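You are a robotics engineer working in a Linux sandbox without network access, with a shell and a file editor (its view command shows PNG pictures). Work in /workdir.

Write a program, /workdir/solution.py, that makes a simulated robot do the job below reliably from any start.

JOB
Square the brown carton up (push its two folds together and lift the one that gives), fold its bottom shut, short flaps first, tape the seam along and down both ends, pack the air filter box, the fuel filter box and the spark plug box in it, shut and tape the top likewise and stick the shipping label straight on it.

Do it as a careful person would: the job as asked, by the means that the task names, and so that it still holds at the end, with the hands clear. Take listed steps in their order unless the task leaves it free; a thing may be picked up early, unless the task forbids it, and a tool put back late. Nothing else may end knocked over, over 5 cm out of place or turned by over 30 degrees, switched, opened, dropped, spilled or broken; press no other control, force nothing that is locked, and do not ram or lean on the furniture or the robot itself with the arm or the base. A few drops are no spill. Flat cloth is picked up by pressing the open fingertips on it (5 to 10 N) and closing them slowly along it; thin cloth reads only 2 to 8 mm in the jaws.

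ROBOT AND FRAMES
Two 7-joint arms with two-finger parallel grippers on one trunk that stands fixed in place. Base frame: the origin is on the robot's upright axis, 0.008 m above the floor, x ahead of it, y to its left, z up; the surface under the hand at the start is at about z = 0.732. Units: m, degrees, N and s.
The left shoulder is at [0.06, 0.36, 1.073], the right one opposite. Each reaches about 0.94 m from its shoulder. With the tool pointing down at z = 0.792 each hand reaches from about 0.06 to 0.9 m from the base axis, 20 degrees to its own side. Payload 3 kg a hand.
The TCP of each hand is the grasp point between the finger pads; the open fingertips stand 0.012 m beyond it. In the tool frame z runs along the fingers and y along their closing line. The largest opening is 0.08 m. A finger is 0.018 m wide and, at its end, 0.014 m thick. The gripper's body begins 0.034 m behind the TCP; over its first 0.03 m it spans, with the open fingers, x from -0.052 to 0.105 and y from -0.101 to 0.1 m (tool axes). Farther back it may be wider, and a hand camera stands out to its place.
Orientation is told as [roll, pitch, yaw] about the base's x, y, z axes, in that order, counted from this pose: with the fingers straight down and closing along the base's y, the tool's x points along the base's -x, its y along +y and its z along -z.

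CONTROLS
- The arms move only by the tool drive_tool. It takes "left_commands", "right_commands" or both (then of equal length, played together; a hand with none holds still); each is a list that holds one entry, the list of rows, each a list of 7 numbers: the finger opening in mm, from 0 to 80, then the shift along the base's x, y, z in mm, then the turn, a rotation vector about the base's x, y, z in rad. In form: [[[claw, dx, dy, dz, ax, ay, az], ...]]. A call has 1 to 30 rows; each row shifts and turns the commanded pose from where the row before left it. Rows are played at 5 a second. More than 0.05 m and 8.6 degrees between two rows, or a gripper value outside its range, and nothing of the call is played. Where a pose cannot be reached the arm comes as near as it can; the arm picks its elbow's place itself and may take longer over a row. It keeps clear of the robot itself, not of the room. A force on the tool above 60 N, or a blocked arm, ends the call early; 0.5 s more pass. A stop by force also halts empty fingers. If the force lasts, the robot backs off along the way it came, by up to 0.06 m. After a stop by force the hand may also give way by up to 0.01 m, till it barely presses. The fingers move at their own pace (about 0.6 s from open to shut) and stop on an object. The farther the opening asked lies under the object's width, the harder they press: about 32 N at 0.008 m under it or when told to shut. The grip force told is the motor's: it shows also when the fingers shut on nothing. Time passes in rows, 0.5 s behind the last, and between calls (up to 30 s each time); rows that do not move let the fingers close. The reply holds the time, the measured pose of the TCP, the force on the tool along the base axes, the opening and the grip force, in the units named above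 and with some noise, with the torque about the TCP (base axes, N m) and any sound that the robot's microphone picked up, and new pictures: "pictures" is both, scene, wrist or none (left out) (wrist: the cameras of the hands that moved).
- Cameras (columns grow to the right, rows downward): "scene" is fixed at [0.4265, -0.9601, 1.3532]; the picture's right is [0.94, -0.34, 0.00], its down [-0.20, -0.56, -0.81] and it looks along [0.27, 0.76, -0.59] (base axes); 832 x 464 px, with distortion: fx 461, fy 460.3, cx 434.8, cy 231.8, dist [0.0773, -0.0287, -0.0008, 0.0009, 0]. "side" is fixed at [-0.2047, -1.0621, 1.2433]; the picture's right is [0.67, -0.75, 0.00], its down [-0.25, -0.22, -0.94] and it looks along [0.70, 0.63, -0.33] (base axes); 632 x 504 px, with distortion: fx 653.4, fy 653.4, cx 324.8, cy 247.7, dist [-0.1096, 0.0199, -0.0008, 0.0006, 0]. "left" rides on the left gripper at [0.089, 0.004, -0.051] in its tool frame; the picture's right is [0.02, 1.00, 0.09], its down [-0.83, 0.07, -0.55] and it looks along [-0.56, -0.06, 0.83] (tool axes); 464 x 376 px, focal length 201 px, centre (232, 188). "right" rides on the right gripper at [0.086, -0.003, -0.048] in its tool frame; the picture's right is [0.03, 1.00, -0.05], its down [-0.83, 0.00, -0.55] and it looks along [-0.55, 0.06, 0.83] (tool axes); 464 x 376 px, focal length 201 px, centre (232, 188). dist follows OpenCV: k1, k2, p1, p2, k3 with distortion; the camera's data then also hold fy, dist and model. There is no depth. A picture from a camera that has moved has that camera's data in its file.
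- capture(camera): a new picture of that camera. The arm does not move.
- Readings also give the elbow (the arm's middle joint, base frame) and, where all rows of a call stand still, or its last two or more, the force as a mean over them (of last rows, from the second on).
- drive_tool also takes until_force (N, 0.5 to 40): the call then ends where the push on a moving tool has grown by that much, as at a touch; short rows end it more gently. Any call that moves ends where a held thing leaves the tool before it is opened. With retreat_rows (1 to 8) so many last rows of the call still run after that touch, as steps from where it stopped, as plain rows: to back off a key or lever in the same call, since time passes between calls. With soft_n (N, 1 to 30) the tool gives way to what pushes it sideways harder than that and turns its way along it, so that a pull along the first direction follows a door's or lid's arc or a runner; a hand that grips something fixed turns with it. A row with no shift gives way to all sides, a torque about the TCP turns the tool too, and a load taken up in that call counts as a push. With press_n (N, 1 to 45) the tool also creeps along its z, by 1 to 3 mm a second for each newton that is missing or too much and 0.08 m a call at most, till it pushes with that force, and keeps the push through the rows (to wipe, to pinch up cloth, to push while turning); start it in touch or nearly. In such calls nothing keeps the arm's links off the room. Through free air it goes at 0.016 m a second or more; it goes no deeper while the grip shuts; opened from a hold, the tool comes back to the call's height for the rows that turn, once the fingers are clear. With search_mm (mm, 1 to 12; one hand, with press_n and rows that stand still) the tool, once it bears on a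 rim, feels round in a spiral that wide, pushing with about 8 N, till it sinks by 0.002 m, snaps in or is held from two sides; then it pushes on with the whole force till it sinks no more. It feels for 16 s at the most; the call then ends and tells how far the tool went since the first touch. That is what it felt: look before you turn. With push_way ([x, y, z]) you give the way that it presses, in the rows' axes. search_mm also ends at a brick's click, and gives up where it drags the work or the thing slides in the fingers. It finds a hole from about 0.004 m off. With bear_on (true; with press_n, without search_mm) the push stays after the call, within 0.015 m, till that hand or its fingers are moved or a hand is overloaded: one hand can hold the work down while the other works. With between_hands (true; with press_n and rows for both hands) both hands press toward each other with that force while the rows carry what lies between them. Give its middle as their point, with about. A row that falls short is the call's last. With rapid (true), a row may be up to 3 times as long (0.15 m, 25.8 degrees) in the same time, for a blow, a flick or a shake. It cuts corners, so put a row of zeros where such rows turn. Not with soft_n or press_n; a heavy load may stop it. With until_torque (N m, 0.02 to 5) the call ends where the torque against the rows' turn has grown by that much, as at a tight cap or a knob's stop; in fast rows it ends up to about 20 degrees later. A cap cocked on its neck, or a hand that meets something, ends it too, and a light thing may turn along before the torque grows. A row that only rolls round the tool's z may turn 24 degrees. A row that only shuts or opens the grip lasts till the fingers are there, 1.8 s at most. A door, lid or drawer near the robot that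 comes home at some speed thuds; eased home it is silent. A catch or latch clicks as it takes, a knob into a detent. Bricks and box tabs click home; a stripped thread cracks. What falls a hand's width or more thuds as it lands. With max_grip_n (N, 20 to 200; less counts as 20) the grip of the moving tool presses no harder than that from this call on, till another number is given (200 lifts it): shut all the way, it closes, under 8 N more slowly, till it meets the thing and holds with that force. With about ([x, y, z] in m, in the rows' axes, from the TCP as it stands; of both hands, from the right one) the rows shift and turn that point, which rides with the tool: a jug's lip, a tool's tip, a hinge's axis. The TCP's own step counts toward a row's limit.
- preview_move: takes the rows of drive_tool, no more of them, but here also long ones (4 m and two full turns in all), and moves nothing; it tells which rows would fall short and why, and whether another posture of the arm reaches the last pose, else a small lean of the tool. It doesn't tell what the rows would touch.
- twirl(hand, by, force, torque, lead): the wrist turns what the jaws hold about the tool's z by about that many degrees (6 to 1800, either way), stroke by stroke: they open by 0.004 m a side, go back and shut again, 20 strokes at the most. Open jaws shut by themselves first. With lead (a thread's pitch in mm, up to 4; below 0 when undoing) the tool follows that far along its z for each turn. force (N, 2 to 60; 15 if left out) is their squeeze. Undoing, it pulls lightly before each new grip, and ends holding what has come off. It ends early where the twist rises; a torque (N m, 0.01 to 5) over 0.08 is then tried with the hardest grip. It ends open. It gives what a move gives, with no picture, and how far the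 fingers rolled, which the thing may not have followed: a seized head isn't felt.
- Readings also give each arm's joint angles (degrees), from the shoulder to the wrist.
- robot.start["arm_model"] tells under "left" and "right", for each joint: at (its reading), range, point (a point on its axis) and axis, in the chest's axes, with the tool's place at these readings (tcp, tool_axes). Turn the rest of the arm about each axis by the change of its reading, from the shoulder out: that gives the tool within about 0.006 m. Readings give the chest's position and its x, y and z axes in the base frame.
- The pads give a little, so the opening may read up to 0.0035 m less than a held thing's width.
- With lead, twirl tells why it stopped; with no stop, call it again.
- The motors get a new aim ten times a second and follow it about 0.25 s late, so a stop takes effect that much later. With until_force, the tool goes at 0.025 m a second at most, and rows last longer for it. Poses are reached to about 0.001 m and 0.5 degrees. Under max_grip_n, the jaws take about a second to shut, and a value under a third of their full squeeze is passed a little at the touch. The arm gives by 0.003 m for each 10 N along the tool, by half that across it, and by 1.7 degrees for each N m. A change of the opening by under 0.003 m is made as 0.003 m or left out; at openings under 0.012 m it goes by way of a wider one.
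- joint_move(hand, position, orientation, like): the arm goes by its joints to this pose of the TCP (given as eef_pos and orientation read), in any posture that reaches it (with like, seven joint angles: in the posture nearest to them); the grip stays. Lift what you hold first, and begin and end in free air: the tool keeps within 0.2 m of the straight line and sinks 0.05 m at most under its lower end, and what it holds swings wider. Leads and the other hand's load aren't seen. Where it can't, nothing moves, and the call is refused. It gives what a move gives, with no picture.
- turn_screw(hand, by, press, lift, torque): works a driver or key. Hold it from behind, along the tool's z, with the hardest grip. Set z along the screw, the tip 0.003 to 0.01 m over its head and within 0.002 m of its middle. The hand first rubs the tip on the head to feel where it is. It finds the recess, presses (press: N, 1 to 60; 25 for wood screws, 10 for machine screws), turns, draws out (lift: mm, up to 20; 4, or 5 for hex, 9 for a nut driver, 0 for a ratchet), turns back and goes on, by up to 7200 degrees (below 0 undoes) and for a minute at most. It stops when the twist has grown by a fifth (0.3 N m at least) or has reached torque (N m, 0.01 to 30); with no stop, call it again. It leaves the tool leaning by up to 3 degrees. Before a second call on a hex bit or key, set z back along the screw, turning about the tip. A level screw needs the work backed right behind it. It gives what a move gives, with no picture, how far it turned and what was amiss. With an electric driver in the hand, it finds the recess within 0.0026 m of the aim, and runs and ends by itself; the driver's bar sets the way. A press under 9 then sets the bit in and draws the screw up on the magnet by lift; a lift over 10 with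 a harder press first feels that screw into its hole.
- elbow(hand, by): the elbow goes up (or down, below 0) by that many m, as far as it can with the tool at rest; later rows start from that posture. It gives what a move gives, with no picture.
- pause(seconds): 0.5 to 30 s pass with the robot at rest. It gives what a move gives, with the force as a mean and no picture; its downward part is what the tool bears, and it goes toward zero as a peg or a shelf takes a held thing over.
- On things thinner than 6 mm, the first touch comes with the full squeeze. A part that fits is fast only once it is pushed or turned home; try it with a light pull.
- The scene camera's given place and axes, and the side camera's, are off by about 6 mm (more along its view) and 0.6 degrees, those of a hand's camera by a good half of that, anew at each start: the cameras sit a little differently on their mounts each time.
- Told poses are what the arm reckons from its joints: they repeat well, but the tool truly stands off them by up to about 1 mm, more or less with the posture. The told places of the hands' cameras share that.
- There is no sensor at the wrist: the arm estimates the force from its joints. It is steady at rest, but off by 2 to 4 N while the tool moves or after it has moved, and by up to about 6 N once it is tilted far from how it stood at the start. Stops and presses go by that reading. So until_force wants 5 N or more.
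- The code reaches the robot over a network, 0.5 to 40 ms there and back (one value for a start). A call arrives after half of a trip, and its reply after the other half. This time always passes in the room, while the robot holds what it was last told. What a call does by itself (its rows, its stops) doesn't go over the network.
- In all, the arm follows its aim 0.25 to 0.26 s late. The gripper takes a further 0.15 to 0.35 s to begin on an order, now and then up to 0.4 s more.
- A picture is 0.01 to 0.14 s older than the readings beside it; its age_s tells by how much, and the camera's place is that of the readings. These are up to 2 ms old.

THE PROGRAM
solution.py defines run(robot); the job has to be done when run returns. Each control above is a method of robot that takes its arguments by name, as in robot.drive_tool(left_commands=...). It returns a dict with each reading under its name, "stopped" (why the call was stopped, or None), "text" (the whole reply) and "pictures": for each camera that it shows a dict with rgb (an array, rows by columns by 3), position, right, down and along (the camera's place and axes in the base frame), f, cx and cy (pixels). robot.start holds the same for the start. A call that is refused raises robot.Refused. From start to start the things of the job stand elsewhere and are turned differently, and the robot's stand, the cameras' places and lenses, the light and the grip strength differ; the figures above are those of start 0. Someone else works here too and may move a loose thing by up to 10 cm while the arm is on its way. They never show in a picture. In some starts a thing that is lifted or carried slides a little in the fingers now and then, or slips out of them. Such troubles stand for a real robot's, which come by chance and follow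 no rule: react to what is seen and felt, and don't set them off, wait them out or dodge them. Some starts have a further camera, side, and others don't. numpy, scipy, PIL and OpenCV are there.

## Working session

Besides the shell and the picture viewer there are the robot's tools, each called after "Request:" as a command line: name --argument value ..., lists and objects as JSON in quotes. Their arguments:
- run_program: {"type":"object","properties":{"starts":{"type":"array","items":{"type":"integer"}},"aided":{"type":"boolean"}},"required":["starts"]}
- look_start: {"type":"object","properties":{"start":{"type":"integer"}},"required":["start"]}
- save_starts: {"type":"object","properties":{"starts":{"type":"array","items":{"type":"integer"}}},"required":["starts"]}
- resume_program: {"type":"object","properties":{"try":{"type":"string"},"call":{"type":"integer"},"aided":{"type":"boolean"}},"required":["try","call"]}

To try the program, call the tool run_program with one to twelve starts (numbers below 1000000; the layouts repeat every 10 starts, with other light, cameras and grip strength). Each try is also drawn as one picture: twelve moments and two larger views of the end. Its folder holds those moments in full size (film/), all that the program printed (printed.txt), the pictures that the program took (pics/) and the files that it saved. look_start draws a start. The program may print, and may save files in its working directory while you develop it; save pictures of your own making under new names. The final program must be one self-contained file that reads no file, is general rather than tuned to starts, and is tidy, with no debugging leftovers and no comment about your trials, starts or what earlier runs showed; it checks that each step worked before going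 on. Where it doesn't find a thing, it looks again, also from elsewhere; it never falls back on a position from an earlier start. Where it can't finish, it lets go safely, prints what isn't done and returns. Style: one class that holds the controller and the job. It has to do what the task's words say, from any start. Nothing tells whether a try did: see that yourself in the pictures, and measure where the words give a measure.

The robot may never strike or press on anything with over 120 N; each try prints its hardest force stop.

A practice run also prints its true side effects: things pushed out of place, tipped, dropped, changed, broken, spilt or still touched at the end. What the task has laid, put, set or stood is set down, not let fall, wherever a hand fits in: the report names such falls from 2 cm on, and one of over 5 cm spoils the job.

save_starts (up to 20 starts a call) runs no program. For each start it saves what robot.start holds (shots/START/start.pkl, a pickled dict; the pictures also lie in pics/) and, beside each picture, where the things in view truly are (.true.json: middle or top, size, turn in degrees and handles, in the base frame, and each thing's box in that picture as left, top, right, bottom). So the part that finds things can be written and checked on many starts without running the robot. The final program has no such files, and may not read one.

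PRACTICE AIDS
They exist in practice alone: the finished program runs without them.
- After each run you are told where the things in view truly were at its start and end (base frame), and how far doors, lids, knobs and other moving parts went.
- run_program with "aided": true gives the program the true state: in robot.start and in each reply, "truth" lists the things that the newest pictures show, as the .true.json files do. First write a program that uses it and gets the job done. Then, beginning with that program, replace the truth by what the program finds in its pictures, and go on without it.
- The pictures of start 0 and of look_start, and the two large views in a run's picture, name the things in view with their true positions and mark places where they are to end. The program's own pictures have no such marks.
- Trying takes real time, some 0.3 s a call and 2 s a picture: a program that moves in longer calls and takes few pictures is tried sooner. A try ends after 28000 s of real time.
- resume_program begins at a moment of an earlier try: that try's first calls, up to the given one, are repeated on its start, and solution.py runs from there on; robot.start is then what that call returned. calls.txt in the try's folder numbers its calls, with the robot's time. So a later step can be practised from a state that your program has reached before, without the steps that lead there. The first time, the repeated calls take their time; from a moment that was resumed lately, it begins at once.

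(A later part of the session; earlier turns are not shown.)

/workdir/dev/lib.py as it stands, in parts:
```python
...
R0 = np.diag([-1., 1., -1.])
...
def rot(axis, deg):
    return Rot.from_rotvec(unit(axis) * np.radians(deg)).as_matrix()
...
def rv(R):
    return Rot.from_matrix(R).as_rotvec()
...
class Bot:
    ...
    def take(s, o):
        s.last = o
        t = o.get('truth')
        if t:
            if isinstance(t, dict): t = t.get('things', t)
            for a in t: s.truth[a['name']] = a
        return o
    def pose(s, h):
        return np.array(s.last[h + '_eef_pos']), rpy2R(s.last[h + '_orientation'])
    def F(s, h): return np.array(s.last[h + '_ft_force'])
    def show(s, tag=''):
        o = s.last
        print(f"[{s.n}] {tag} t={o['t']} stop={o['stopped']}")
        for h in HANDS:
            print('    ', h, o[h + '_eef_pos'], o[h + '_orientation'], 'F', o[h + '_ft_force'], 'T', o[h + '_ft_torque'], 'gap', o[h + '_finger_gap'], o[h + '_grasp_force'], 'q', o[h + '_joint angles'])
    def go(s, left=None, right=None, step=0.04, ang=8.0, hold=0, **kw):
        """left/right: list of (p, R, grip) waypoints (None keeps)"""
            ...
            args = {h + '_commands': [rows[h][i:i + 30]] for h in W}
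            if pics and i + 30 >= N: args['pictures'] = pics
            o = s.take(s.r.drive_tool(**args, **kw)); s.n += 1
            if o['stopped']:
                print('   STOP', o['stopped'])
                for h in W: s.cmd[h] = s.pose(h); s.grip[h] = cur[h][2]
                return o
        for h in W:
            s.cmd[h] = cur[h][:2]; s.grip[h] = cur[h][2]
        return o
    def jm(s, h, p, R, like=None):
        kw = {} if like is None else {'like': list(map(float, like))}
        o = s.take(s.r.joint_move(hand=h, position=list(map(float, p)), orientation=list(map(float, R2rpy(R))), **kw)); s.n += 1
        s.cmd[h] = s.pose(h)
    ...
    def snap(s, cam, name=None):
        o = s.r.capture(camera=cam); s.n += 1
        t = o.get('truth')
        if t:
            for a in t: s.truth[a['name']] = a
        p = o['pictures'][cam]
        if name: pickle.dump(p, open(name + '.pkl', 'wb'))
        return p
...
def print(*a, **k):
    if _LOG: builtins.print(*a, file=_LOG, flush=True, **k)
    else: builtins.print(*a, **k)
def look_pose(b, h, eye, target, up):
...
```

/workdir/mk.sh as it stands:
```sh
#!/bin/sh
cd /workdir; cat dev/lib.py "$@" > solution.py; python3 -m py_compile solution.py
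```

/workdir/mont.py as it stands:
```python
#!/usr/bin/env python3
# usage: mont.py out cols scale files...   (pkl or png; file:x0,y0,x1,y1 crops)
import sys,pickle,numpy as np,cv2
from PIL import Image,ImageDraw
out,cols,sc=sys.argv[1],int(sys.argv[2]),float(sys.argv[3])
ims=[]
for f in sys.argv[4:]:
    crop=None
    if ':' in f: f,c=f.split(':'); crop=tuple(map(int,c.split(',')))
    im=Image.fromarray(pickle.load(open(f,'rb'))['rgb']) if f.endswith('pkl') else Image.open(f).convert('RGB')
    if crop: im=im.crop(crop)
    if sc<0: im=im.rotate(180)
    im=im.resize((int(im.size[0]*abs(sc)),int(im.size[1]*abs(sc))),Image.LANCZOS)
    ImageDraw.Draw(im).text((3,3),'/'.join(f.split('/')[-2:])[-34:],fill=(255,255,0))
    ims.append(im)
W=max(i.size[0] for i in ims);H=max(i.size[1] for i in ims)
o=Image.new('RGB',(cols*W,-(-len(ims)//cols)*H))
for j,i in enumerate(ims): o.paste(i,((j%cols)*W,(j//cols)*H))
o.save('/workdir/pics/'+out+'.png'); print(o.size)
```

View /workdir/pics/a.png

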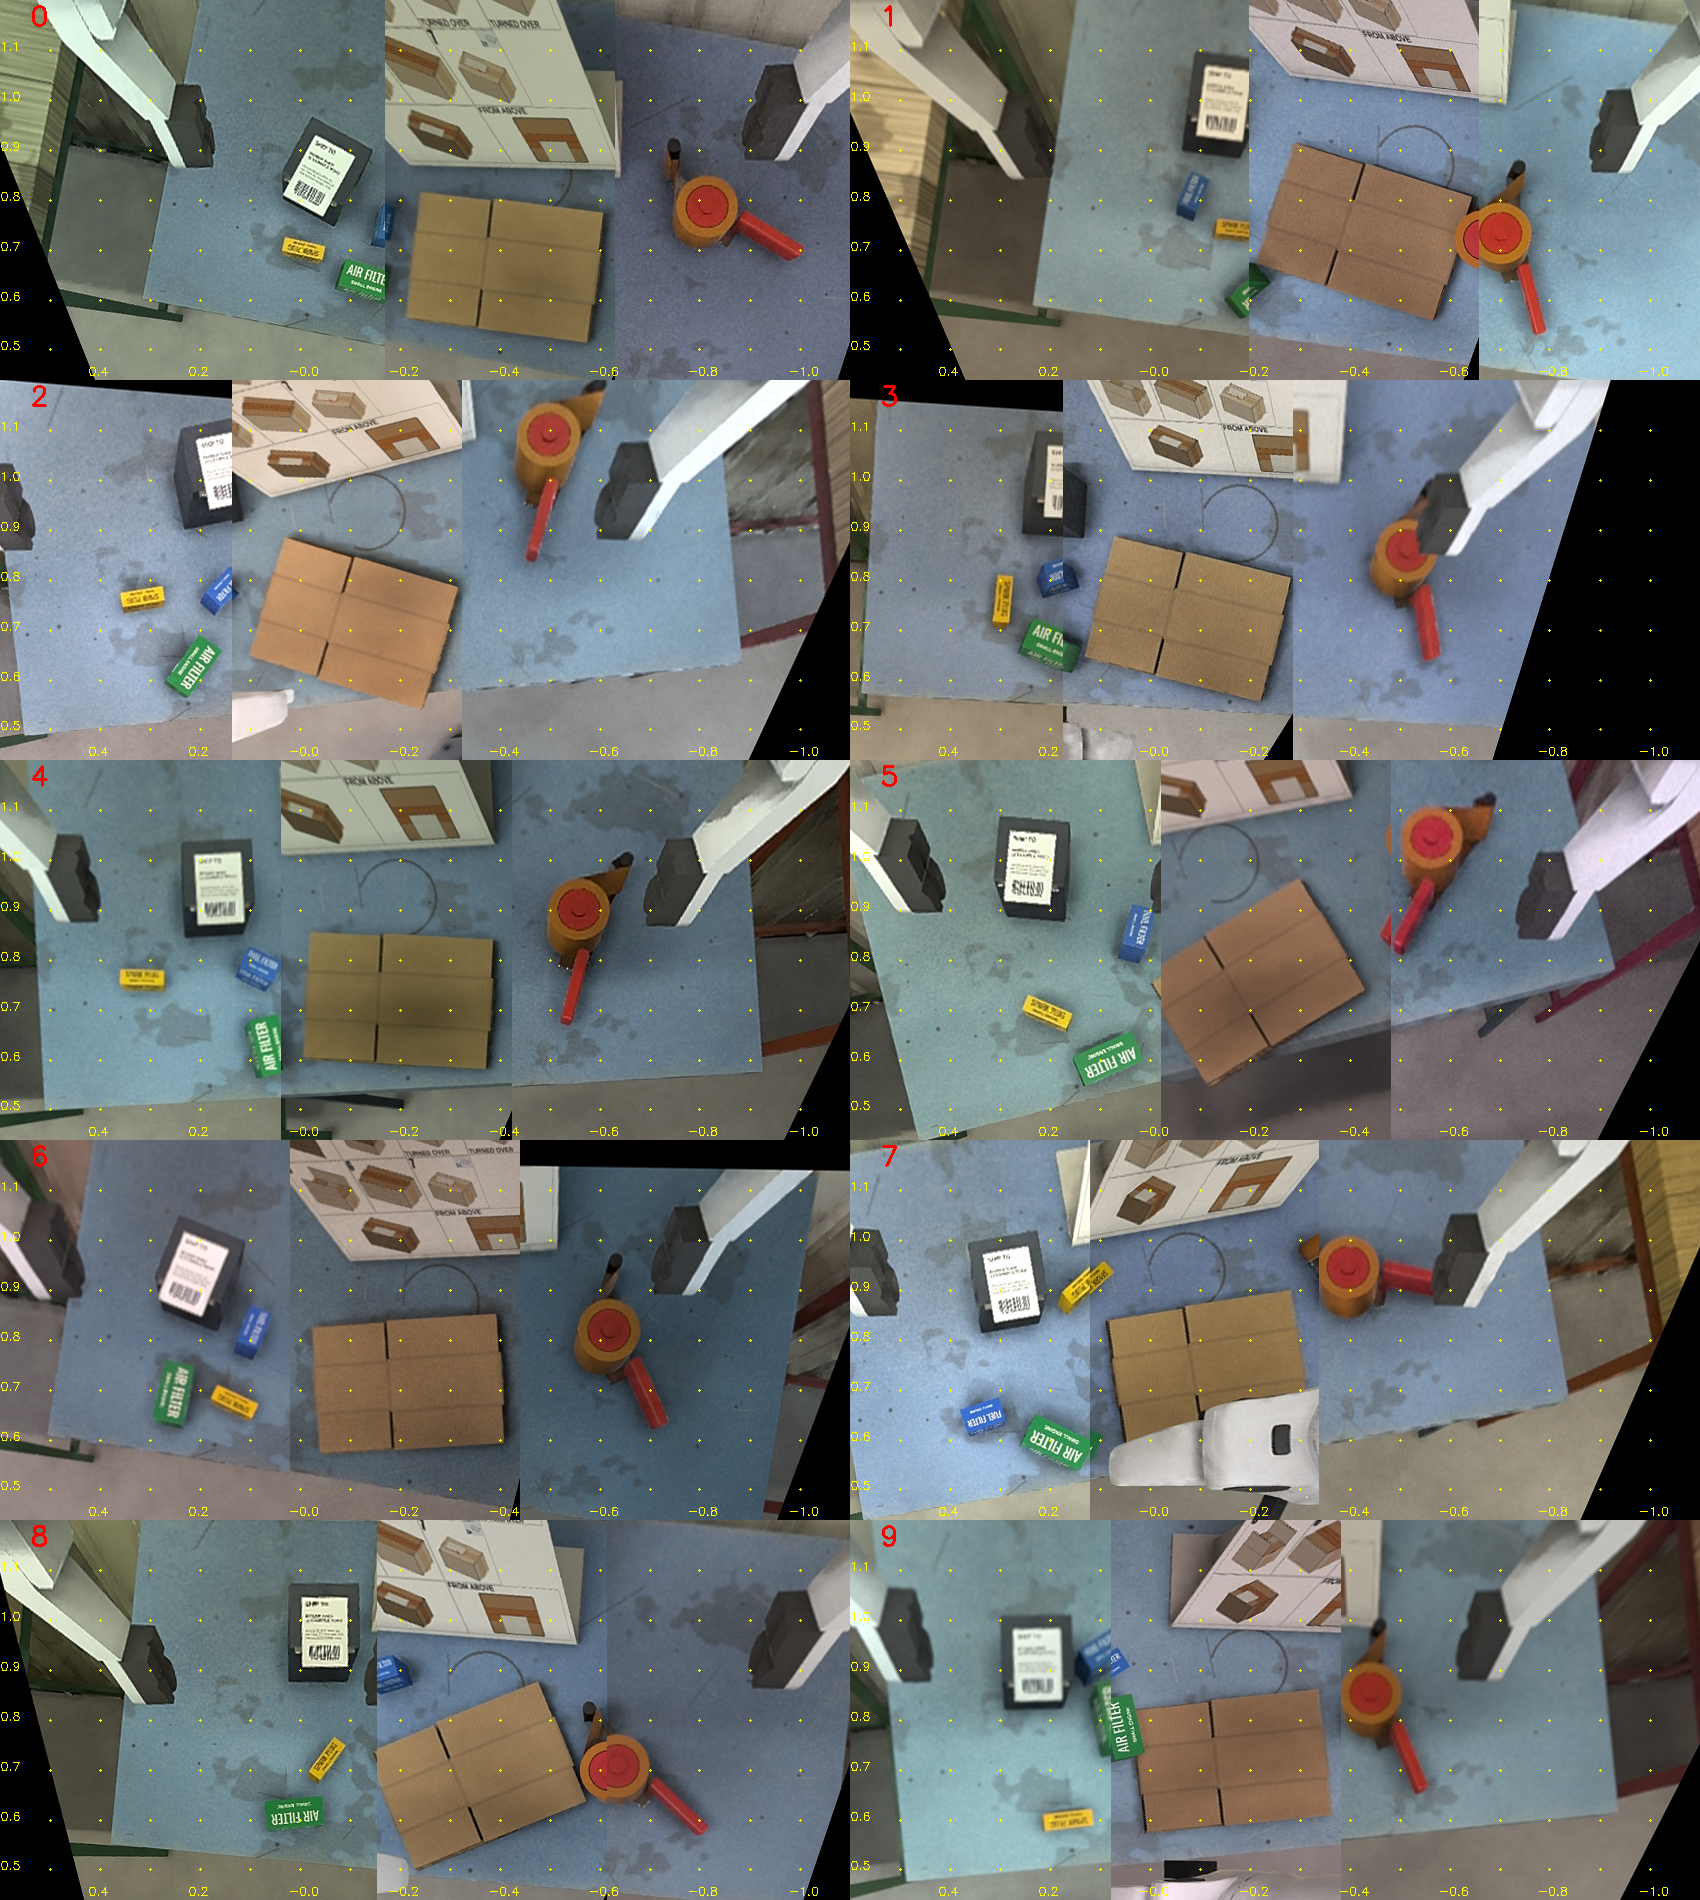

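```bash
cd /workdir; cat > dev/e3.py <<'E'
def run(robot):
    b = Bot(robot)
    b.go(right=([0.62, -0.68, 1.0], R0), pictures='wrist')
    g = b.truth['red tape gun']; print(g)
    c = np.array(g['centre']); a = rot(Z, g['yaw']) @ X; n = np.cross(Z, a); hd = np.array(g['handles'][0])
    for i, (eye, up, tg) in enumerate([(c + [0, 0, 0.22], X, None), (c + a * 0.11 - n*0.02 + [0, 0, 0.17], -Y, None), (c + a * 0.17 + n*0.1 + [0, 0, 0.14], Z, c + a * 0.1),]):
        b.go(right=look_pose(b, 'right', eye, eye - Z if tg is None else tg, up)); b.show(); b.snap('right', f'gun{i}')
    R = rot(Z, g['yaw']) @ R0
    b.go(right=(hd + [0, 0, 0.15], R)); b.go(right=(hd, R, 60)); b.go(right=(hd, R, 0), hold=4); b.show('grasp')
    b.go(right=(hd + [0, 0, 0.25], R), hold=3); b.show('lift')
    P = np.array([0.55, -0.3, 1.0])
    b.go(left=([0.5, 0.1, 1.15], R0), right=(P, rot(Z, 90) @ R0), hold=3); b.show()
    head = P + Y * 0.2 + X * 0.02
    b.go(left=look_pose(b, 'left', head + [0, 0, 0.16], head, X)); b.show(); b.snap('left', 'gun3'); print(b.truth['red tape gun'])
    b.go(left=look_pose(b, 'left', head + [0, 0, 0.2], head, X))
    for i, ang in enumerate((-45, -90, -130)):
        Rr = rot(Y, ang)
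        b.go(right=(head + Rr @ (P - head), Rr @ rot(Z, 90) @ R0), hold=3); b.show(); b.snap('left', f'gun{4+i}'); print(b.truth['red tape gun'])
E
./mk.sh dev/e3.py
```

```text
(no output)
```

Request:
run_program --starts '[1]' --aided true

```text
start 1: the program ran to its end; ended at 30 s after 21 calls; force stops 0; side effects: none; picture: runs/004_start1/film.png
truly, at the start (base frame, m): brown carton middle [0.755, -0.373, 0.745], turned -107.0 degrees; air filter box middle [0.618, -0.2, 0.762], turned 130.0 degrees; brown carton inside top [0.712, -0.359, 0.822], turned -107.0 degrees; fuel filter box middle [0.798, -0.079, 0.762], turned -23.0 degrees; spark plug box middle [0.736, -0.163, 0.757], turned -96.0 degrees; shipping label middle [0.918, -0.122, 0.819], turned -97.0 degrees; brown carton back bottom flap middle [0.626, -0.489, 0.754], turned to 0.0 degrees (shut 90.0, open 0.0); brown carton right bottom flap middle [0.619, -0.524, 0.748], turned to -0.0 degrees (shut 90.0, open 0.0); brown carton front bottom flap middle [0.67, -0.346, 0.745], turned to 0.0 degrees (shut 90.0, open 0.0); brown carton left bottom flap middle [0.684, -0.314, 0.752], turned to 0.0 degrees (shut 90.0, open 0.0); brown carton back wall middle [0.71, -0.516, 0.754], turned to 178.0 degrees (shut 90.0, open 0.0); brown carton right wall middle [0.7, -0.55, 0.748], turned to 2.0 degrees (shut 90.0, open 0.0); label feeder middle [0.944, -0.126, 0.781], turned -97.0 degrees; brown carton left wall middle [0.766, -0.339, 0.752], turned to 2.0 degrees (shut 90.0, open 0.0)
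truly, at the end (base frame, m): air filter box middle [0.618, -0.2, 0.762], turned 130.0 degrees; brown carton inside top [0.712, -0.359, 0.822], turned -107.0 degrees; fuel filter box middle [0.798, -0.079, 0.762], turned -23.0 degrees; spark plug box middle [0.736, -0.163, 0.757], turned -96.0 degrees; shipping label middle [0.918, -0.122, 0.819], turned -97.0 degrees; brown carton left bottom flap middle [0.684, -0.314, 0.752], turned to 0.0 degrees (shut 90.0, open 0.0); brown carton front bottom flap middle [0.67, -0.346, 0.745], turned to 0.0 degrees (shut 90.0, open 0.0); brown carton back bottom flap middle [0.626, -0.489, 0.754], turned to 0.0 degrees (shut 90.0, open 0.0); brown carton left wall middle [0.766, -0.339, 0.752], turned to 2.0 degrees (shut 90.0, open 0.0); brown carton right bottom flap middle [0.619, -0.524, 0.748], turned to -0.0 degrees (shut 90.0, open 0.0)
truly, parts that move: brown carton back bottom flap turns from 90 (shut) to 0 (open) degrees: 0 at the start, 0 to 0 on the way, 0 at the end; brown carton right bottom flap turns from 90 (shut) to 0 (open) degrees: -0 at the start, -0 to -0 on the way, -0 at the end; brown carton front bottom flap turns from 90 (shut) to 0 (open) degrees: 0 at the start, 0 to 0 on the way, 0 at the end; brown carton left bottom flap turns from 90 (shut) to 0 (open) degrees: 0 at the start, 0 to 0 on the way, 0 at the end; brown carton back wall turns from 90 (shut) to 0 (open) degrees: 178 at the start, 178 to 178 on the way, 178 at the end; brown carton right wall turns from 90 (shut) to 0 (open) degrees: 2 at the start, 2 to 2 on the way, 2 at the end; brown carton left wall turns from 90 (shut) to 0 (open) degrees: 2 at the start, 2 to 2 on the way, 2 at the end; brown carton right top flap turns from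 90 (shut) to 0 (open) degrees: -0 at the start, -0 to -0 on the way, -0 at the end
```

```bash
cd /workdir; R=runs/004_start1; grep -v "^     left" $R/log.txt | cut -c1-220; ./mont.py b 3 -1.4 $R/gun?.pkl
```

```text
{'name': 'red tape gun', 'centre': [0.675, -0.723, 0.773], 'size': [0.307, 0.125, 0.058], 'yaw': 14.0, 'tilt': 0, 'foot_top_z': [0.744, 0.802], 'handles': [[0.588, -0.763, 0.773]]}
[2]  t=4.3 stop=None
     right [0.6982, -0.7153, 0.928] [-1.6, 21.7, -4.0] F [-1.0, 1.1, 1.3] T [-0.06, -0.36, -0.06] gap 0.08 0.0 q [-23.3, 69.8, -10.6, 26.4, -0.4, 103.4, -25.0]
[4]  t=5.0 stop=None
     right [0.6978, -0.7156, 0.9273] [-1.7, 21.6, -5.0] F [-1.1, -0.6, 2.2] T [0.11, -0.45, -0.11] gap 0.08 0.0 q [-23.6, 70.7, -10.6, 24.6, -0.1, 104.2, -24.1]
[6]  t=7.2 stop=None
     right [0.6928, -0.6218, 0.9527] [-44.1, 12.8, -39.3] F [-0.6, 0.5, 3.3] T [0.28, -0.36, -0.1] gap 0.08 0.1 q [1.3, 55.6, -24.7, 57.7, -16.4, 96.7, 17.8]
[10] grasp t=16.6 stop=None
     right [0.5035, -0.7108, 0.8473] [-32.2, 16.8, 93.9] F [3.2, -2.1, 1.3] T [0.51, 0.38, -0.23] gap 0.0 38.3 q [-94.5, 39.6, 44.4, 123.0, -121.7, 3.2, -41.8]
[11] lift t=19.3 stop=None
     right [0.5033, -0.7102, 1.0972] [-32.2, 16.8, 93.9] F [-0.6, 2.1, 1.9] T [0.06, -0.08, -0.16] gap 0.0 38.3 q [-142.9, 36.9, 104.5, 135.4, -50.9, 27.0, -104.5]
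[12]  t=22.9 stop=None
     right [0.4653, -0.2476, 1.0742] [-32.3, 16.6, 169.5] F [1.1, 2.6, -0.1] T [-0.25, 0.05, -0.11] gap 0.0 38.1 q [-113.8, 58.2, 118.7, 157.9, -42.8, 35.3, -134.7]
[13]  t=24.9 stop=None
     right [0.4653, -0.2474, 1.0743] [-32.3, 16.6, 169.5] F [1.2, -0.1, 0.6] T [0.03, 0.19, -0.02] gap 0.0 38.3 q [-113.7, 58.2, 118.7, 157.9, -42.8, 35.2, -134.6]
{'name': 'red tape gun', 'centre': [0.675, -0.723, 0.773], 'size': [0.307, 0.125, 0.058], 'yaw': 14.0, 'tilt': 0, 'foot_top_z': [0.744, 0.802], 'handles': [[0.588, -0.763, 0.773]]}
[16]  t=28.4 stop=None
     right [0.4714, -0.2474, 1.0598] [-47.0, 60.2, 159.8] F [1.8, 0.0, 2.2] T [0.14, 0.29, -0.18] gap 0.0 39.4 q [-108.5, 77.0, 96.5, 161.2, -142.6, 23.1, -88.6]
{'name': 'red tape gun', 'centre': [0.675, -0.723, 0.773], 'size': [0.307, 0.125, 0.058], 'yaw': 14.0, 'tilt': 0, 'foot_top_z': [0.744, 0.802], 'handles': [[0.588, -0.763, 0.773]]}
[18]  t=29.6 stop=None
     right [0.4767, -0.2479, 1.0588] [-66.3, 74.4, 141.8] F [2.4, 2.1, 0.7] T [0.23, 0.08, -0.2] gap 0.0 38.9 q [-108.3, 98.7, 83.0, 162.3, -163.5, 27.9, -101.4]
{'name': 'red tape gun', 'centre': [0.675, -0.723, 0.773], 'size': [0.307, 0.125, 0.058], 'yaw': 14.0, 'tilt': 0, 'foot_top_z': [0.744, 0.802], 'handles': [[0.588, -0.763, 0.773]]}
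[20]  t=30.4 stop=None
     right [0.4764, -0.2478, 1.0599] [-66.6, 74.6, 141.9] F [3.3, 0.5, 1.9] T [-0.02, 0.19, -0.13] gap 0.0 38.6 q [-108.3, 98.5, 83.2, 162.1, -163.4, 27.4, -101.5]
{'name': 'red tape gun', 'centre': [0.675, -0.723, 0.773], 'size': [0.307, 0.125, 0.058], 'yaw': 14.0, 'tilt': 0, 'foot_top_z': [0.744, 0.802], 'handles': [[0.588, -0.763, 0.773]]}
(1947, 1578)
```

View /workdir/pics/b.png

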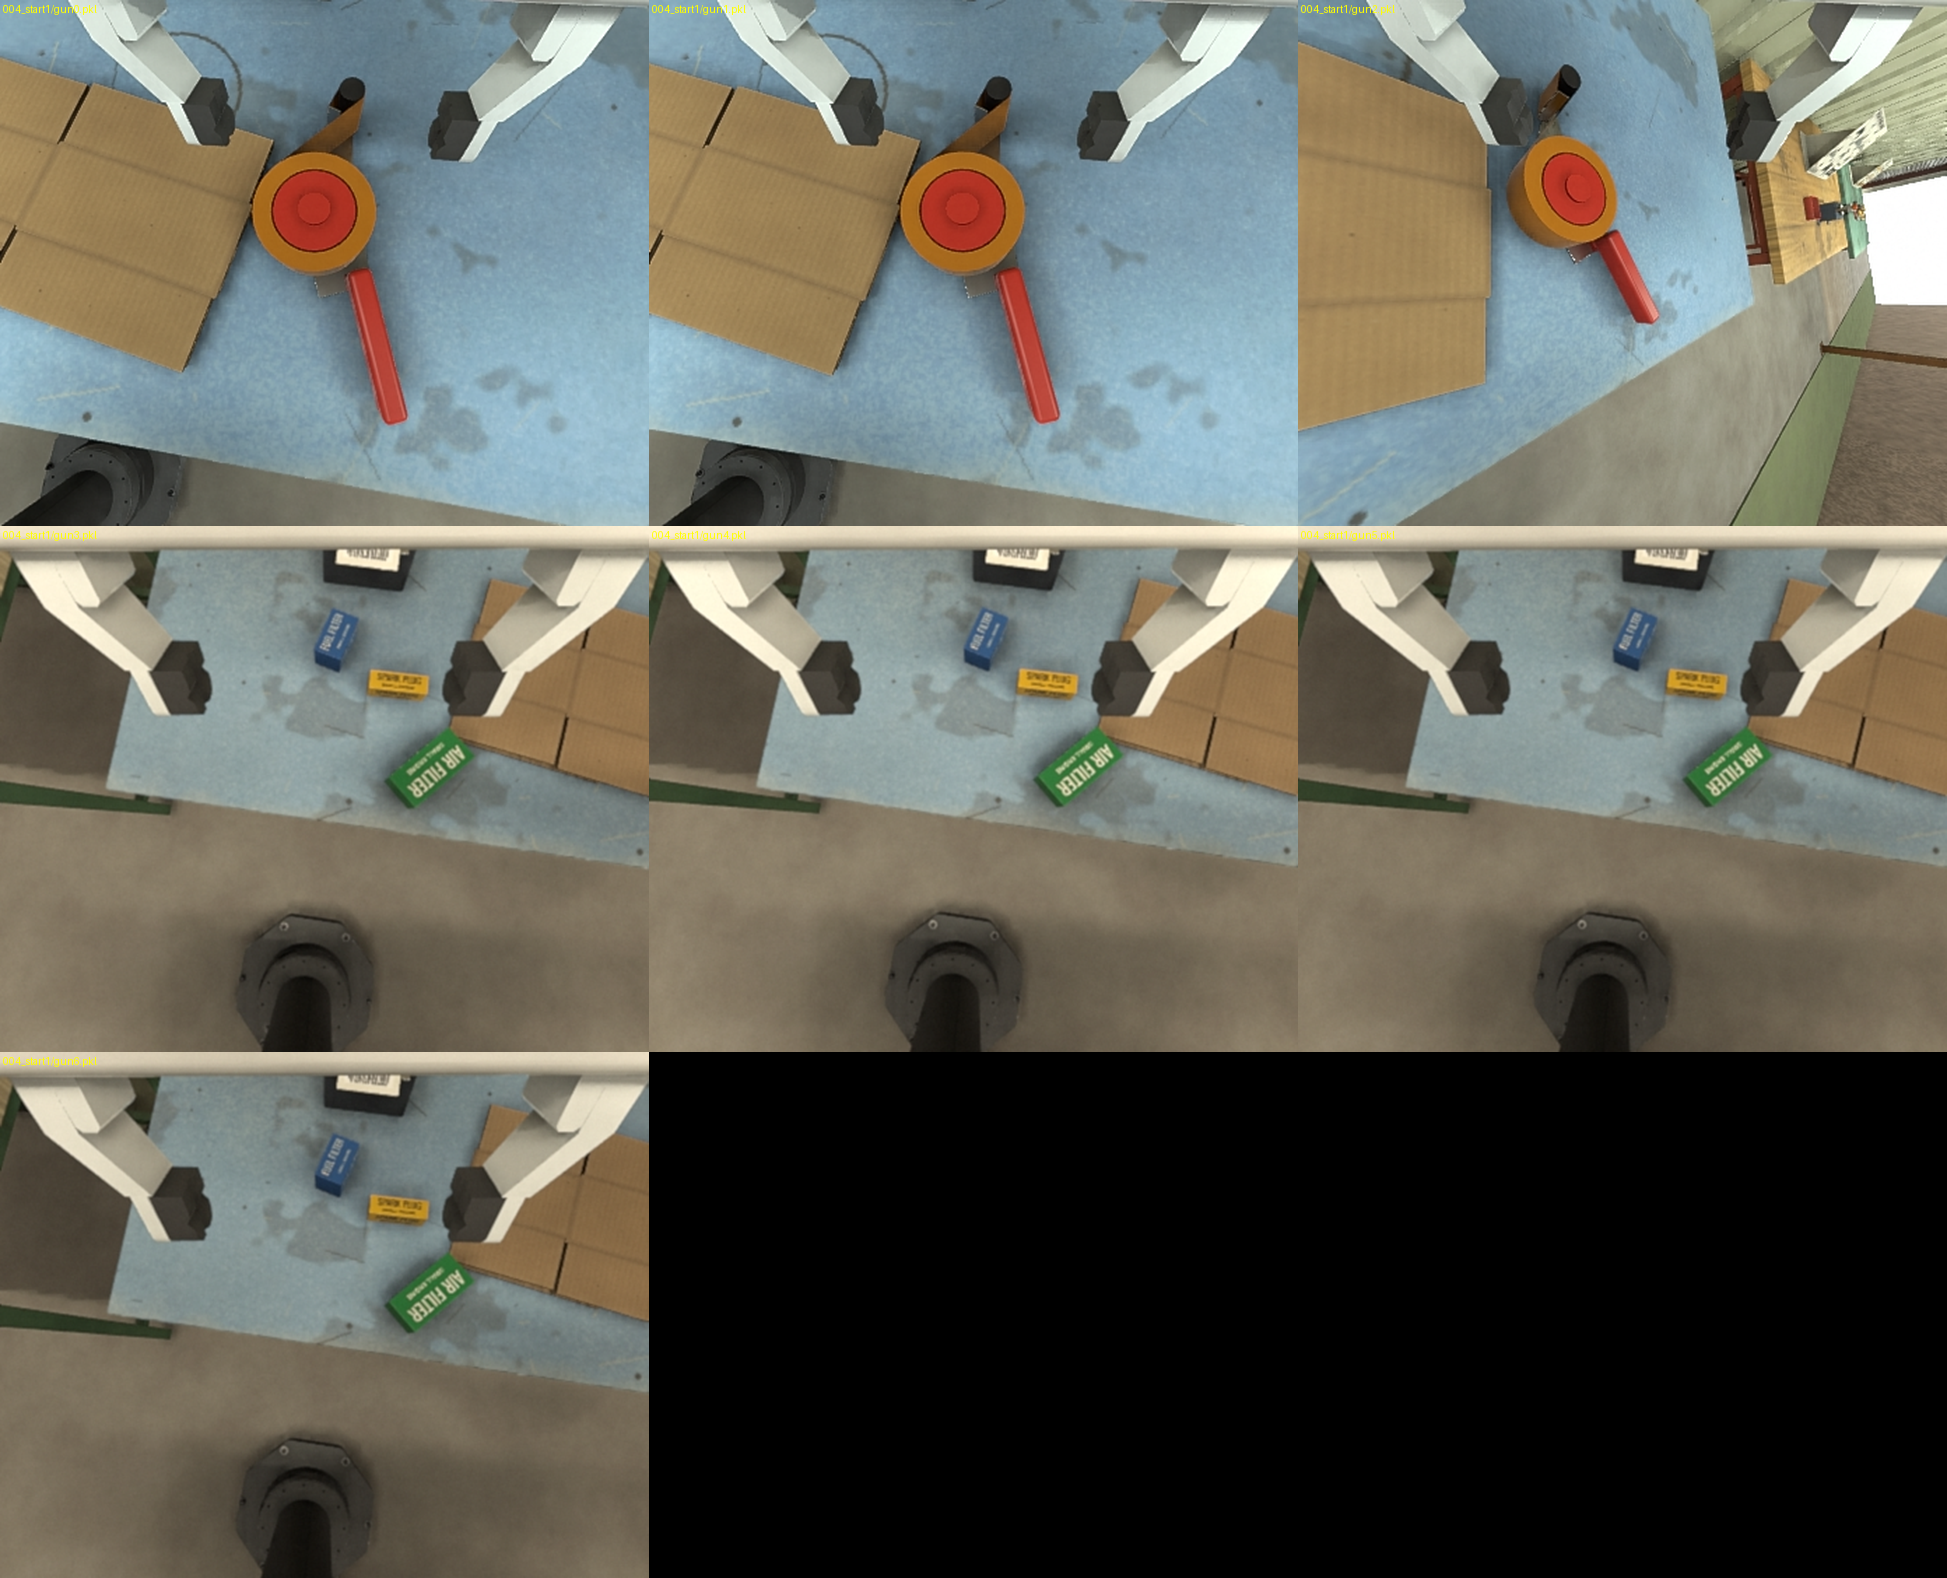

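```bash
cd /workdir; python3 - <<'E'
s=open('dev/lib.py').read()
s=s.replace("""            s.cmd[h] = cur[h][:2]; s.grip[h] = cur[h][2]
        return o""","""            s.cmd[h] = cur[h][:2]; s.grip[h] = cur[h][2]
            p, R = s.pose(h); e = np.linalg.norm(p - cur[h][0]); ea = np.degrees(np.linalg.norm(rv(R @ cur[h][1].T)))
            if e > 0.003 + 0.0004 * np.linalg.norm(s.F(h)) or ea > 1.5 + 2.5 * np.linalg.norm(o[h + '_ft_torque']):
                print('   OFF', h, round(e, 4), round(ea, 1)); s.cmd[h] = (p, R)
        return o""")
s=s.replace("""        s.last = o
        t = o.get""","""        s.last = o
        ex = [l for l in o['text'].split('\\n') if not l.startswith(('t:', 'left_', 'right_', 'chest', 'right joints allow', 'left joints allow'))]
        if ex: print('   TEXT', ex)
        t = o.get""")
open('dev/lib.py','w').write(s)
E
cat > dev/e3.py <<'E'
def run(robot):
    b = Bot(robot)
    b.go(right=([0.62, -0.68, 1.0], R0), pictures='wrist')
    g = b.truth['red tape gun']; print(g); zt = g['foot_top_z'][0]
    b.go(right=([0.55, -0.9, zt + 0.04], R0, 0)); b.show()
    b.go(right=([0.55, -0.9, zt + 0.0], R0, 0), until_force=6); b.show('touch')
    b.go(right=(None, None, 0), hold=2); b.show('zero')
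    b.go(right=(b.cmd['right'][0] - 0.005 * Z, None, 0), hold=2); b.show('-5')
    b.go(right=(None, None, 0), hold=2); b.show('zero')
    b.go(right=(None, None, 0), hold=2); b.show('zero')
    b.go(left=([0.5, 0.1, 1.15], R0), hold=2); b.show('other')
    b.take(robot.pause(seconds=3)); b.show('pause')
    b.go(right=(b.cmd['right'][0] - 0.003 * Z, None, 0), hold=2); b.show('-3')
    b.go(right=(b.cmd['right'][0] + 0.1 * Z, None, 0), hold=2); b.show('+100'); print(b.cmd['right'][0])
    b.cmd['right'] = b.pose('right')
    c = np.array(g['centre']); a = rot(Z, g['yaw']) @ X; n = np.cross(Z, a); hd = np.array(g['handles'][0])
    R = rot(Z, g['yaw']) @ R0
    b.go(right=(hd + [0, 0, 0.15], R, 60)); b.go(right=(hd, R, 60)); b.go(right=(hd, R, 0), hold=4); b.show('grasp')
    b.go(right=(hd + [0, 0, 0.25], R), hold=3); b.show('lift')
    P = np.array([0.55, -0.3, 1.0])
    b.go(right=(P, rot(Z, 90) @ R0), hold=3); b.show()
    head = P + Y * 0.22 + X * 0.02
    b.go(left=look_pose(b, 'left', head + [0, 0, 0.2], head, X)); b.show(); b.snap('left', 'gun3'); print(b.truth['red tape gun'])
    b.go(left=look_pose(b, 'left', head + [0.02, 0.02, 0.15], head+[0.02,0.02,0], X)); b.show(); b.snap('left', 'gun4')
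    b.go(left=look_pose(b, 'left', head + [0, 0, 0.2], head, X))
    for i, ang in enumerate((-30, -60, -90, 30)):
        Rr = rot(Y, ang)
        b.go(right=(head + Rr @ (P - head), Rr @ rot(Z, 90) @ R0), hold=3); b.show(); b.snap('left', f'gun{5+i}'); print(b.truth['red tape gun'])
E
./mk.sh dev/e3.py
```

```text
(no output)
```

Request:
run_program --starts '[1]' --aided true

```text
start 1: the program ran to its end; ended at 47 s after 29 calls; force stops 0; side effects: tape gun is still touched; picture: runs/005_start1/film.png
truly, at the start (base frame, m): brown carton middle [0.755, -0.373, 0.745], turned -107.0 degrees; air filter box middle [0.618, -0.2, 0.762], turned 130.0 degrees; brown carton inside top [0.712, -0.359, 0.822], turned -107.0 degrees; fuel filter box middle [0.798, -0.079, 0.762], turned -23.0 degrees; spark plug box middle [0.736, -0.163, 0.757], turned -96.0 degrees; shipping label middle [0.918, -0.122, 0.819], turned -97.0 degrees; brown carton back bottom flap middle [0.626, -0.489, 0.754], turned to 0.0 degrees (shut 90.0, open 0.0); brown carton right bottom flap middle [0.619, -0.524, 0.748], turned to -0.0 degrees (shut 90.0, open 0.0); brown carton front bottom flap middle [0.67, -0.346, 0.745], turned to 0.0 degrees (shut 90.0, open 0.0); brown carton left bottom flap middle [0.684, -0.314, 0.752], turned to 0.0 degrees (shut 90.0, open 0.0); brown carton back wall middle [0.71, -0.516, 0.754], turned to 178.0 degrees (shut 90.0, open 0.0); brown carton right wall middle [0.7, -0.55, 0.748], turned to 2.0 degrees (shut 90.0, open 0.0); label feeder middle [0.944, -0.126, 0.781], turned -97.0 degrees; brown carton left wall middle [0.766, -0.339, 0.752], turned to 2.0 degrees (shut 90.0, open 0.0)
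truly, at the end (base frame, m): air filter box middle [0.618, -0.2, 0.762], turned 130.0 degrees; brown carton inside top [0.712, -0.359, 0.822], turned -107.0 degrees; fuel filter box middle [0.798, -0.079, 0.762], turned -23.0 degrees; spark plug box middle [0.736, -0.163, 0.757], turned -96.0 degrees; shipping label middle [0.918, -0.122, 0.819], turned -97.0 degrees; red tape gun middle [0.537, -0.205, 1.018], turned 90.0 degrees; brown carton left bottom flap middle [0.684, -0.314, 0.752], turned to 0.0 degrees (shut 90.0, open 0.0); brown carton front bottom flap middle [0.67, -0.346, 0.745], turned to 0.0 degrees (shut 90.0, open 0.0); brown carton back bottom flap middle [0.626, -0.489, 0.754], turned to 0.0 degrees (shut 90.0, open 0.0); brown carton left wall middle [0.766, -0.339, 0.752], turned to 2.0 degrees (shut 90.0, open 0.0); brown carton right bottom flap middle [0.619, -0.524, 0.748], turned to -0.0 degrees (shut 90.0, open 0.0); brown carton back wall middle [0.71, -0.516, 0.754], turned to 178.0 degrees (shut 90.0, open 0.0); brown carton right wall middle [0.7, -0.55, 0.748], turned to 2.0 degrees (shut 90.0, open 0.0); brown carton left top flap middle [0.847, -0.365, 0.752], turned to 0.0 degrees (shut 90.0, open 0.0); brown carton front top flap middle [0.84, -0.399, 0.745], turned to 0.0 degrees (shut 90.0, open 0.0); brown carton back top flap middle [0.795, -0.542, 0.754], turned to 0.0 degrees (shut 90.0, open 0.0)
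truly, parts that move: brown carton back bottom flap turns from 90 (shut) to 0 (open) degrees: 0 at the start, 0 to 0 on the way, 0 at the end; brown carton right bottom flap turns from 90 (shut) to 0 (open) degrees: -0 at the start, -0 to -0 on the way, -0 at the end; brown carton front bottom flap turns from 90 (shut) to 0 (open) degrees: 0 at the start, 0 to 0 on the way, 0 at the end; brown carton left bottom flap turns from 90 (shut) to 0 (open) degrees: 0 at the start, 0 to 0 on the way, 0 at the end; brown carton back wall turns from 90 (shut) to 0 (open) degrees: 178 at the start, 178 to 178 on the way, 178 at the end; brown carton right wall turns from 90 (shut) to 0 (open) degrees: 2 at the start, 2 to 2 on the way, 2 at the end; brown carton left wall turns from 90 (shut) to 0 (open) degrees: 2 at the start, 2 to 2 on the way, 2 at the end; brown carton right top flap turns from 90 (shut) to 0 (open) degrees: -0 at the start, -0 to -0 on the way, -0 at the end
```

```bash
cd /workdir; R=runs/005_start1; grep -v "^     left" $R/log.txt | cut -c1-220; ./mont.py b 3 -1.4 $R/gun?.pkl
```

```text
{'name': 'red tape gun', 'centre': [0.675, -0.723, 0.773], 'size': [0.307, 0.125, 0.058], 'yaw': 14.0, 'tilt': 0, 'foot_top_z': [0.744, 0.802], 'handles': [[0.588, -0.763, 0.773]]}
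[2]  t=4.3 stop=None
     right [0.5505, -0.9001, 0.7851] [0.0, 0.1, 0.2] F [0.4, 0.7, 3.2] T [0.11, -0.18, -0.1] gap 0.0 37.0 q [-40.8, 54.5, -9.1, 78.5, 10.0, 47.8, -53.1]
   TEXT ["stopped in row 1 (right hand): the force on the tool changed by as much as was asked; the commanded pose now lies on the row's line, as far along as the tool got"]
   STOP stopped in row 1 (right hand): the force on the tool changed by as much as was asked; the commanded pose now lies on the row's line, as far along as the tool got
[3] touch t=6.3 stop=stopped in row 1 (right hand): the force on the tool changed by as much as was asked; the commanded pose now lies on the row's line, as far along as the tool got
     right [0.5498, -0.9004, 0.7565] [0.1, 0.1, 0.2] F [-0.7, 0.6, 2.0] T [-0.01, -0.31, 0.09] gap 0.0 37.0 q [-41.2, 57.8, -8.7, 77.1, 10.2, 46.0, -53.2]
[4] zero t=7.4 stop=None
     right [0.5499, -0.9005, 0.7565] [0.1, 0.1, 0.2] F [-0.8, 0.4, 1.4] T [0.0, -0.33, 0.07] gap 0.0 36.9 q [-41.2, 57.8, -8.7, 77.1, 10.2, 46.0, -53.2]
[5] -5 t=8.5 stop=None
     right [0.5498, -0.9005, 0.7564] [0.0, 0.0, 0.2] F [-4.3, 4.2, 10.5] T [-0.01, -0.29, 0.09] gap 0.0 37.2 q [-41.2, 57.8, -8.6, 77.1, 10.2, 45.8, -53.2]
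[6] zero t=9.7 stop=None
     right [0.5498, -0.9005, 0.7564] [0.0, 0.0, 0.2] F [-4.1, 4.1, 10.5] T [-0.01, -0.29, 0.07] gap 0.0 37.0 q [-41.2, 57.8, -8.6, 77.1, 10.2, 45.8, -53.2]
[7] zero t=10.8 stop=None
     right [0.5498, -0.9005, 0.7564] [0.0, 0.0, 0.2] F [-4.4, 4.3, 10.4] T [-0.04, -0.31, 0.08] gap 0.0 37.0 q [-41.2, 57.8, -8.6, 77.1, 10.2, 45.8, -53.2]
[8] other t=12.9 stop=None
     right [0.5499, -0.9005, 0.7564] [0.0, 0.0, 0.2] F [-4.1, 4.1, 10.3] T [-0.02, -0.28, 0.07] gap 0.0 37.0 q [-41.2, 57.8, -8.6, 77.1, 10.2, 45.8, -53.2]
[8] pause t=16.4 stop=None
     right [0.5499, -0.9005, 0.7564] [0.0, 0.0, 0.2] F [-4.3, 4.3, 10.6] T [-0.02, -0.29, 0.07] gap 0.0 36.8 q [-41.2, 57.8, -8.6, 77.1, 10.2, 45.8, -53.2]
[9] -3 t=17.6 stop=None
     right [0.5499, -0.9005, 0.7564] [0.0, 0.0, 0.2] F [-6.3, 6.4, 15.8] T [0.03, -0.26, 0.06] gap 0.0 36.8 q [-41.2, 57.9, -8.6, 77.0, 10.2, 45.8, -53.1]
[10] +100 t=19.1 stop=None
     right [0.5501, -0.9005, 0.8484] [0.1, 0.1, 0.2] F [-0.3, 1.6, 0.9] T [0.05, -0.19, -0.08] gap 0.0 36.9 q [-40.5, 47.9, -9.6, 80.4, 9.0, 52.7, -52.6]
[ 0.5498 -0.9004  0.8485]
[13] grasp t=24.2 stop=None
     right [0.5875, -0.7629, 0.7731] [-0.1, 0.0, 13.9] F [2.5, 0.4, 1.6] T [0.1, 0.46, -0.07] gap 0.022 50.1 q [-32.6, 44.8, -5.1, 98.8, 5.9, 36.5, -54.9]
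[14] lift t=26.7 stop=None
     right [0.5879, -0.7632, 1.023] [-0.2, 0.3, 13.8] F [0.5, -0.9, -1.7] T [0.13, 0.37, -0.02] gap 0.022 49.7 q [-31.2, 22.7, -7.1, 94.8, 2.7, 62.7, -52.8]
[15]  t=30.6 stop=None
     right [0.5494, -0.2999, 1.0001] [-0.2, -0.2, 89.7] F [0.0, 1.2, -2.4] T [-0.55, -0.24, -0.18] gap 0.022 50.0 q [-7.7, -4.3, 14.5, 134.7, 1.6, 49.3, -83.9]
   TEXT ['left hand out of reach, approached as far as the arm can: row 5 (row 5: the arm is stretched; short by 0.005 m and 1.0 degrees)']
   OFF left 0.0397 7.3
[16]  t=32.4 stop=None
     right [0.5495, -0.3004, 0.9998] [-0.2, -0.2, 89.6] F [1.1, 2.1, -4.3] T [-0.54, -0.09, -0.15] gap 0.022 49.9 q [-7.7, -4.3, 14.5, 134.8, 1.6, 49.2, -83.9]
{'name': 'red tape gun', 'centre': [0.533, -0.206, 1.0], 'size': [0.307, 0.125, 0.058], 'yaw': 90.0, 'tilt': 0, 'foot_top_z': [0.97, 1.029], 'handles': [[0.55, -0.299, 0.999]]}
   TEXT ['left hand out of reach, approached as far as the arm can: row 1 (row 1: the arm is stretched; short by 0.03 m and 3.0 degrees)']
   OFF left 0.066 6.8
[18]  t=33.2 stop=None
     right [0.5495, -0.2997, 1.0] [-0.2, -0.2, 89.7] F [-1.0, 0.5, -2.1] T [-0.4, -0.3, -0.06] gap 0.022 50.5 q [-7.6, -4.3, 14.5, 134.8, 1.6, 49.2, -83.9]
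   TEXT ['left hand out of reach, approached as far as the arm can: row 1 (row 1: the arm is stretched; short by 0.037 m and 7.0 degrees)']
   OFF left 0.0374 6.8
[21]  t=36.7 stop=None
     right [0.5519, -0.2999, 0.9901] [-30.0, -0.3, 89.8] F [2.9, -0.7, -3.0] T [-0.17, 0.31, -0.07] gap 0.022 50.2 q [-12.6, -9.4, 19.5, 154.7, -6.2, 4.4, -76.2]
{'name': 'red tape gun', 'centre': [0.537, -0.205, 0.981], 'size': [0.307, 0.125, 0.058], 'yaw': 90.0, 'tilt': 30, 'foot_top_z': [0.925, 1.038], 'handles': [[0.552, -0.299, 0.99]]}
[23]  t=41.7 stop=None
     right [0.5599, -0.2999, 0.9824] [-60.1, -0.2, 90.1] F [1.0, 0.9, -3.8] T [-0.3, 0.06, -0.28] gap 0.022 50.2 q [82.4, -35.7, -81.2, 150.0, -145.5, 35.0, 30.5]
{'name': 'red tape gun', 'centre': [0.552, -0.206, 0.967], 'size': [0.307, 0.125, 0.058], 'yaw': 90.0, 'tilt': 60, 'foot_top_z': [0.899, 1.036], 'handles': [[0.56, -0.299, 0.982]]}
   TEXT ['right hand out of reach, approached as far as the arm can: row 3 (row 3: joint 5 at its end (1 is at the shoulder); short by 0.003 m and 7.0 degrees)']
   OFF right 0.0063 16.6
[25]  t=42.9 stop=None
     right [0.5639, -0.2986, 0.9809] [-73.4, -0.2, 89.8] F [3.2, 1.8, -1.4] T [-0.33, 0.41, -0.39] gap 0.022 50.1 q [85.7, -38.5, -84.4, 154.3, -163.6, 49.6, 42.8]
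{'name': 'red tape gun', 'centre': [0.56, -0.204, 0.964], 'size': [0.307, 0.125, 0.058], 'yaw': 90.0, 'tilt': 73, 'foot_top_z': [0.896, 1.032], 'handles': [[0.564, -0.298, 0.981]]}
[27]  t=46.7 stop=None
     right [0.5521, -0.2997, 1.0094] [29.8, 0.1, 89.9] F [-1.1, 1.1, -3.0] T [-0.73, -0.51, 0.04] gap 0.022 49.9 q [121.6, -36.9, -104.1, 107.3, -24.1, 93.8, -61.2]
{'name': 'red tape gun', 'centre': [0.537, -0.205, 1.018], 'size': [0.307, 0.125, 0.058], 'yaw': 90.0, 'tilt': 30, 'foot_top_z': [0.96, 1.075], 'handles': [[0.552, -0.299, 1.01]]}
(1947, 1052)
```

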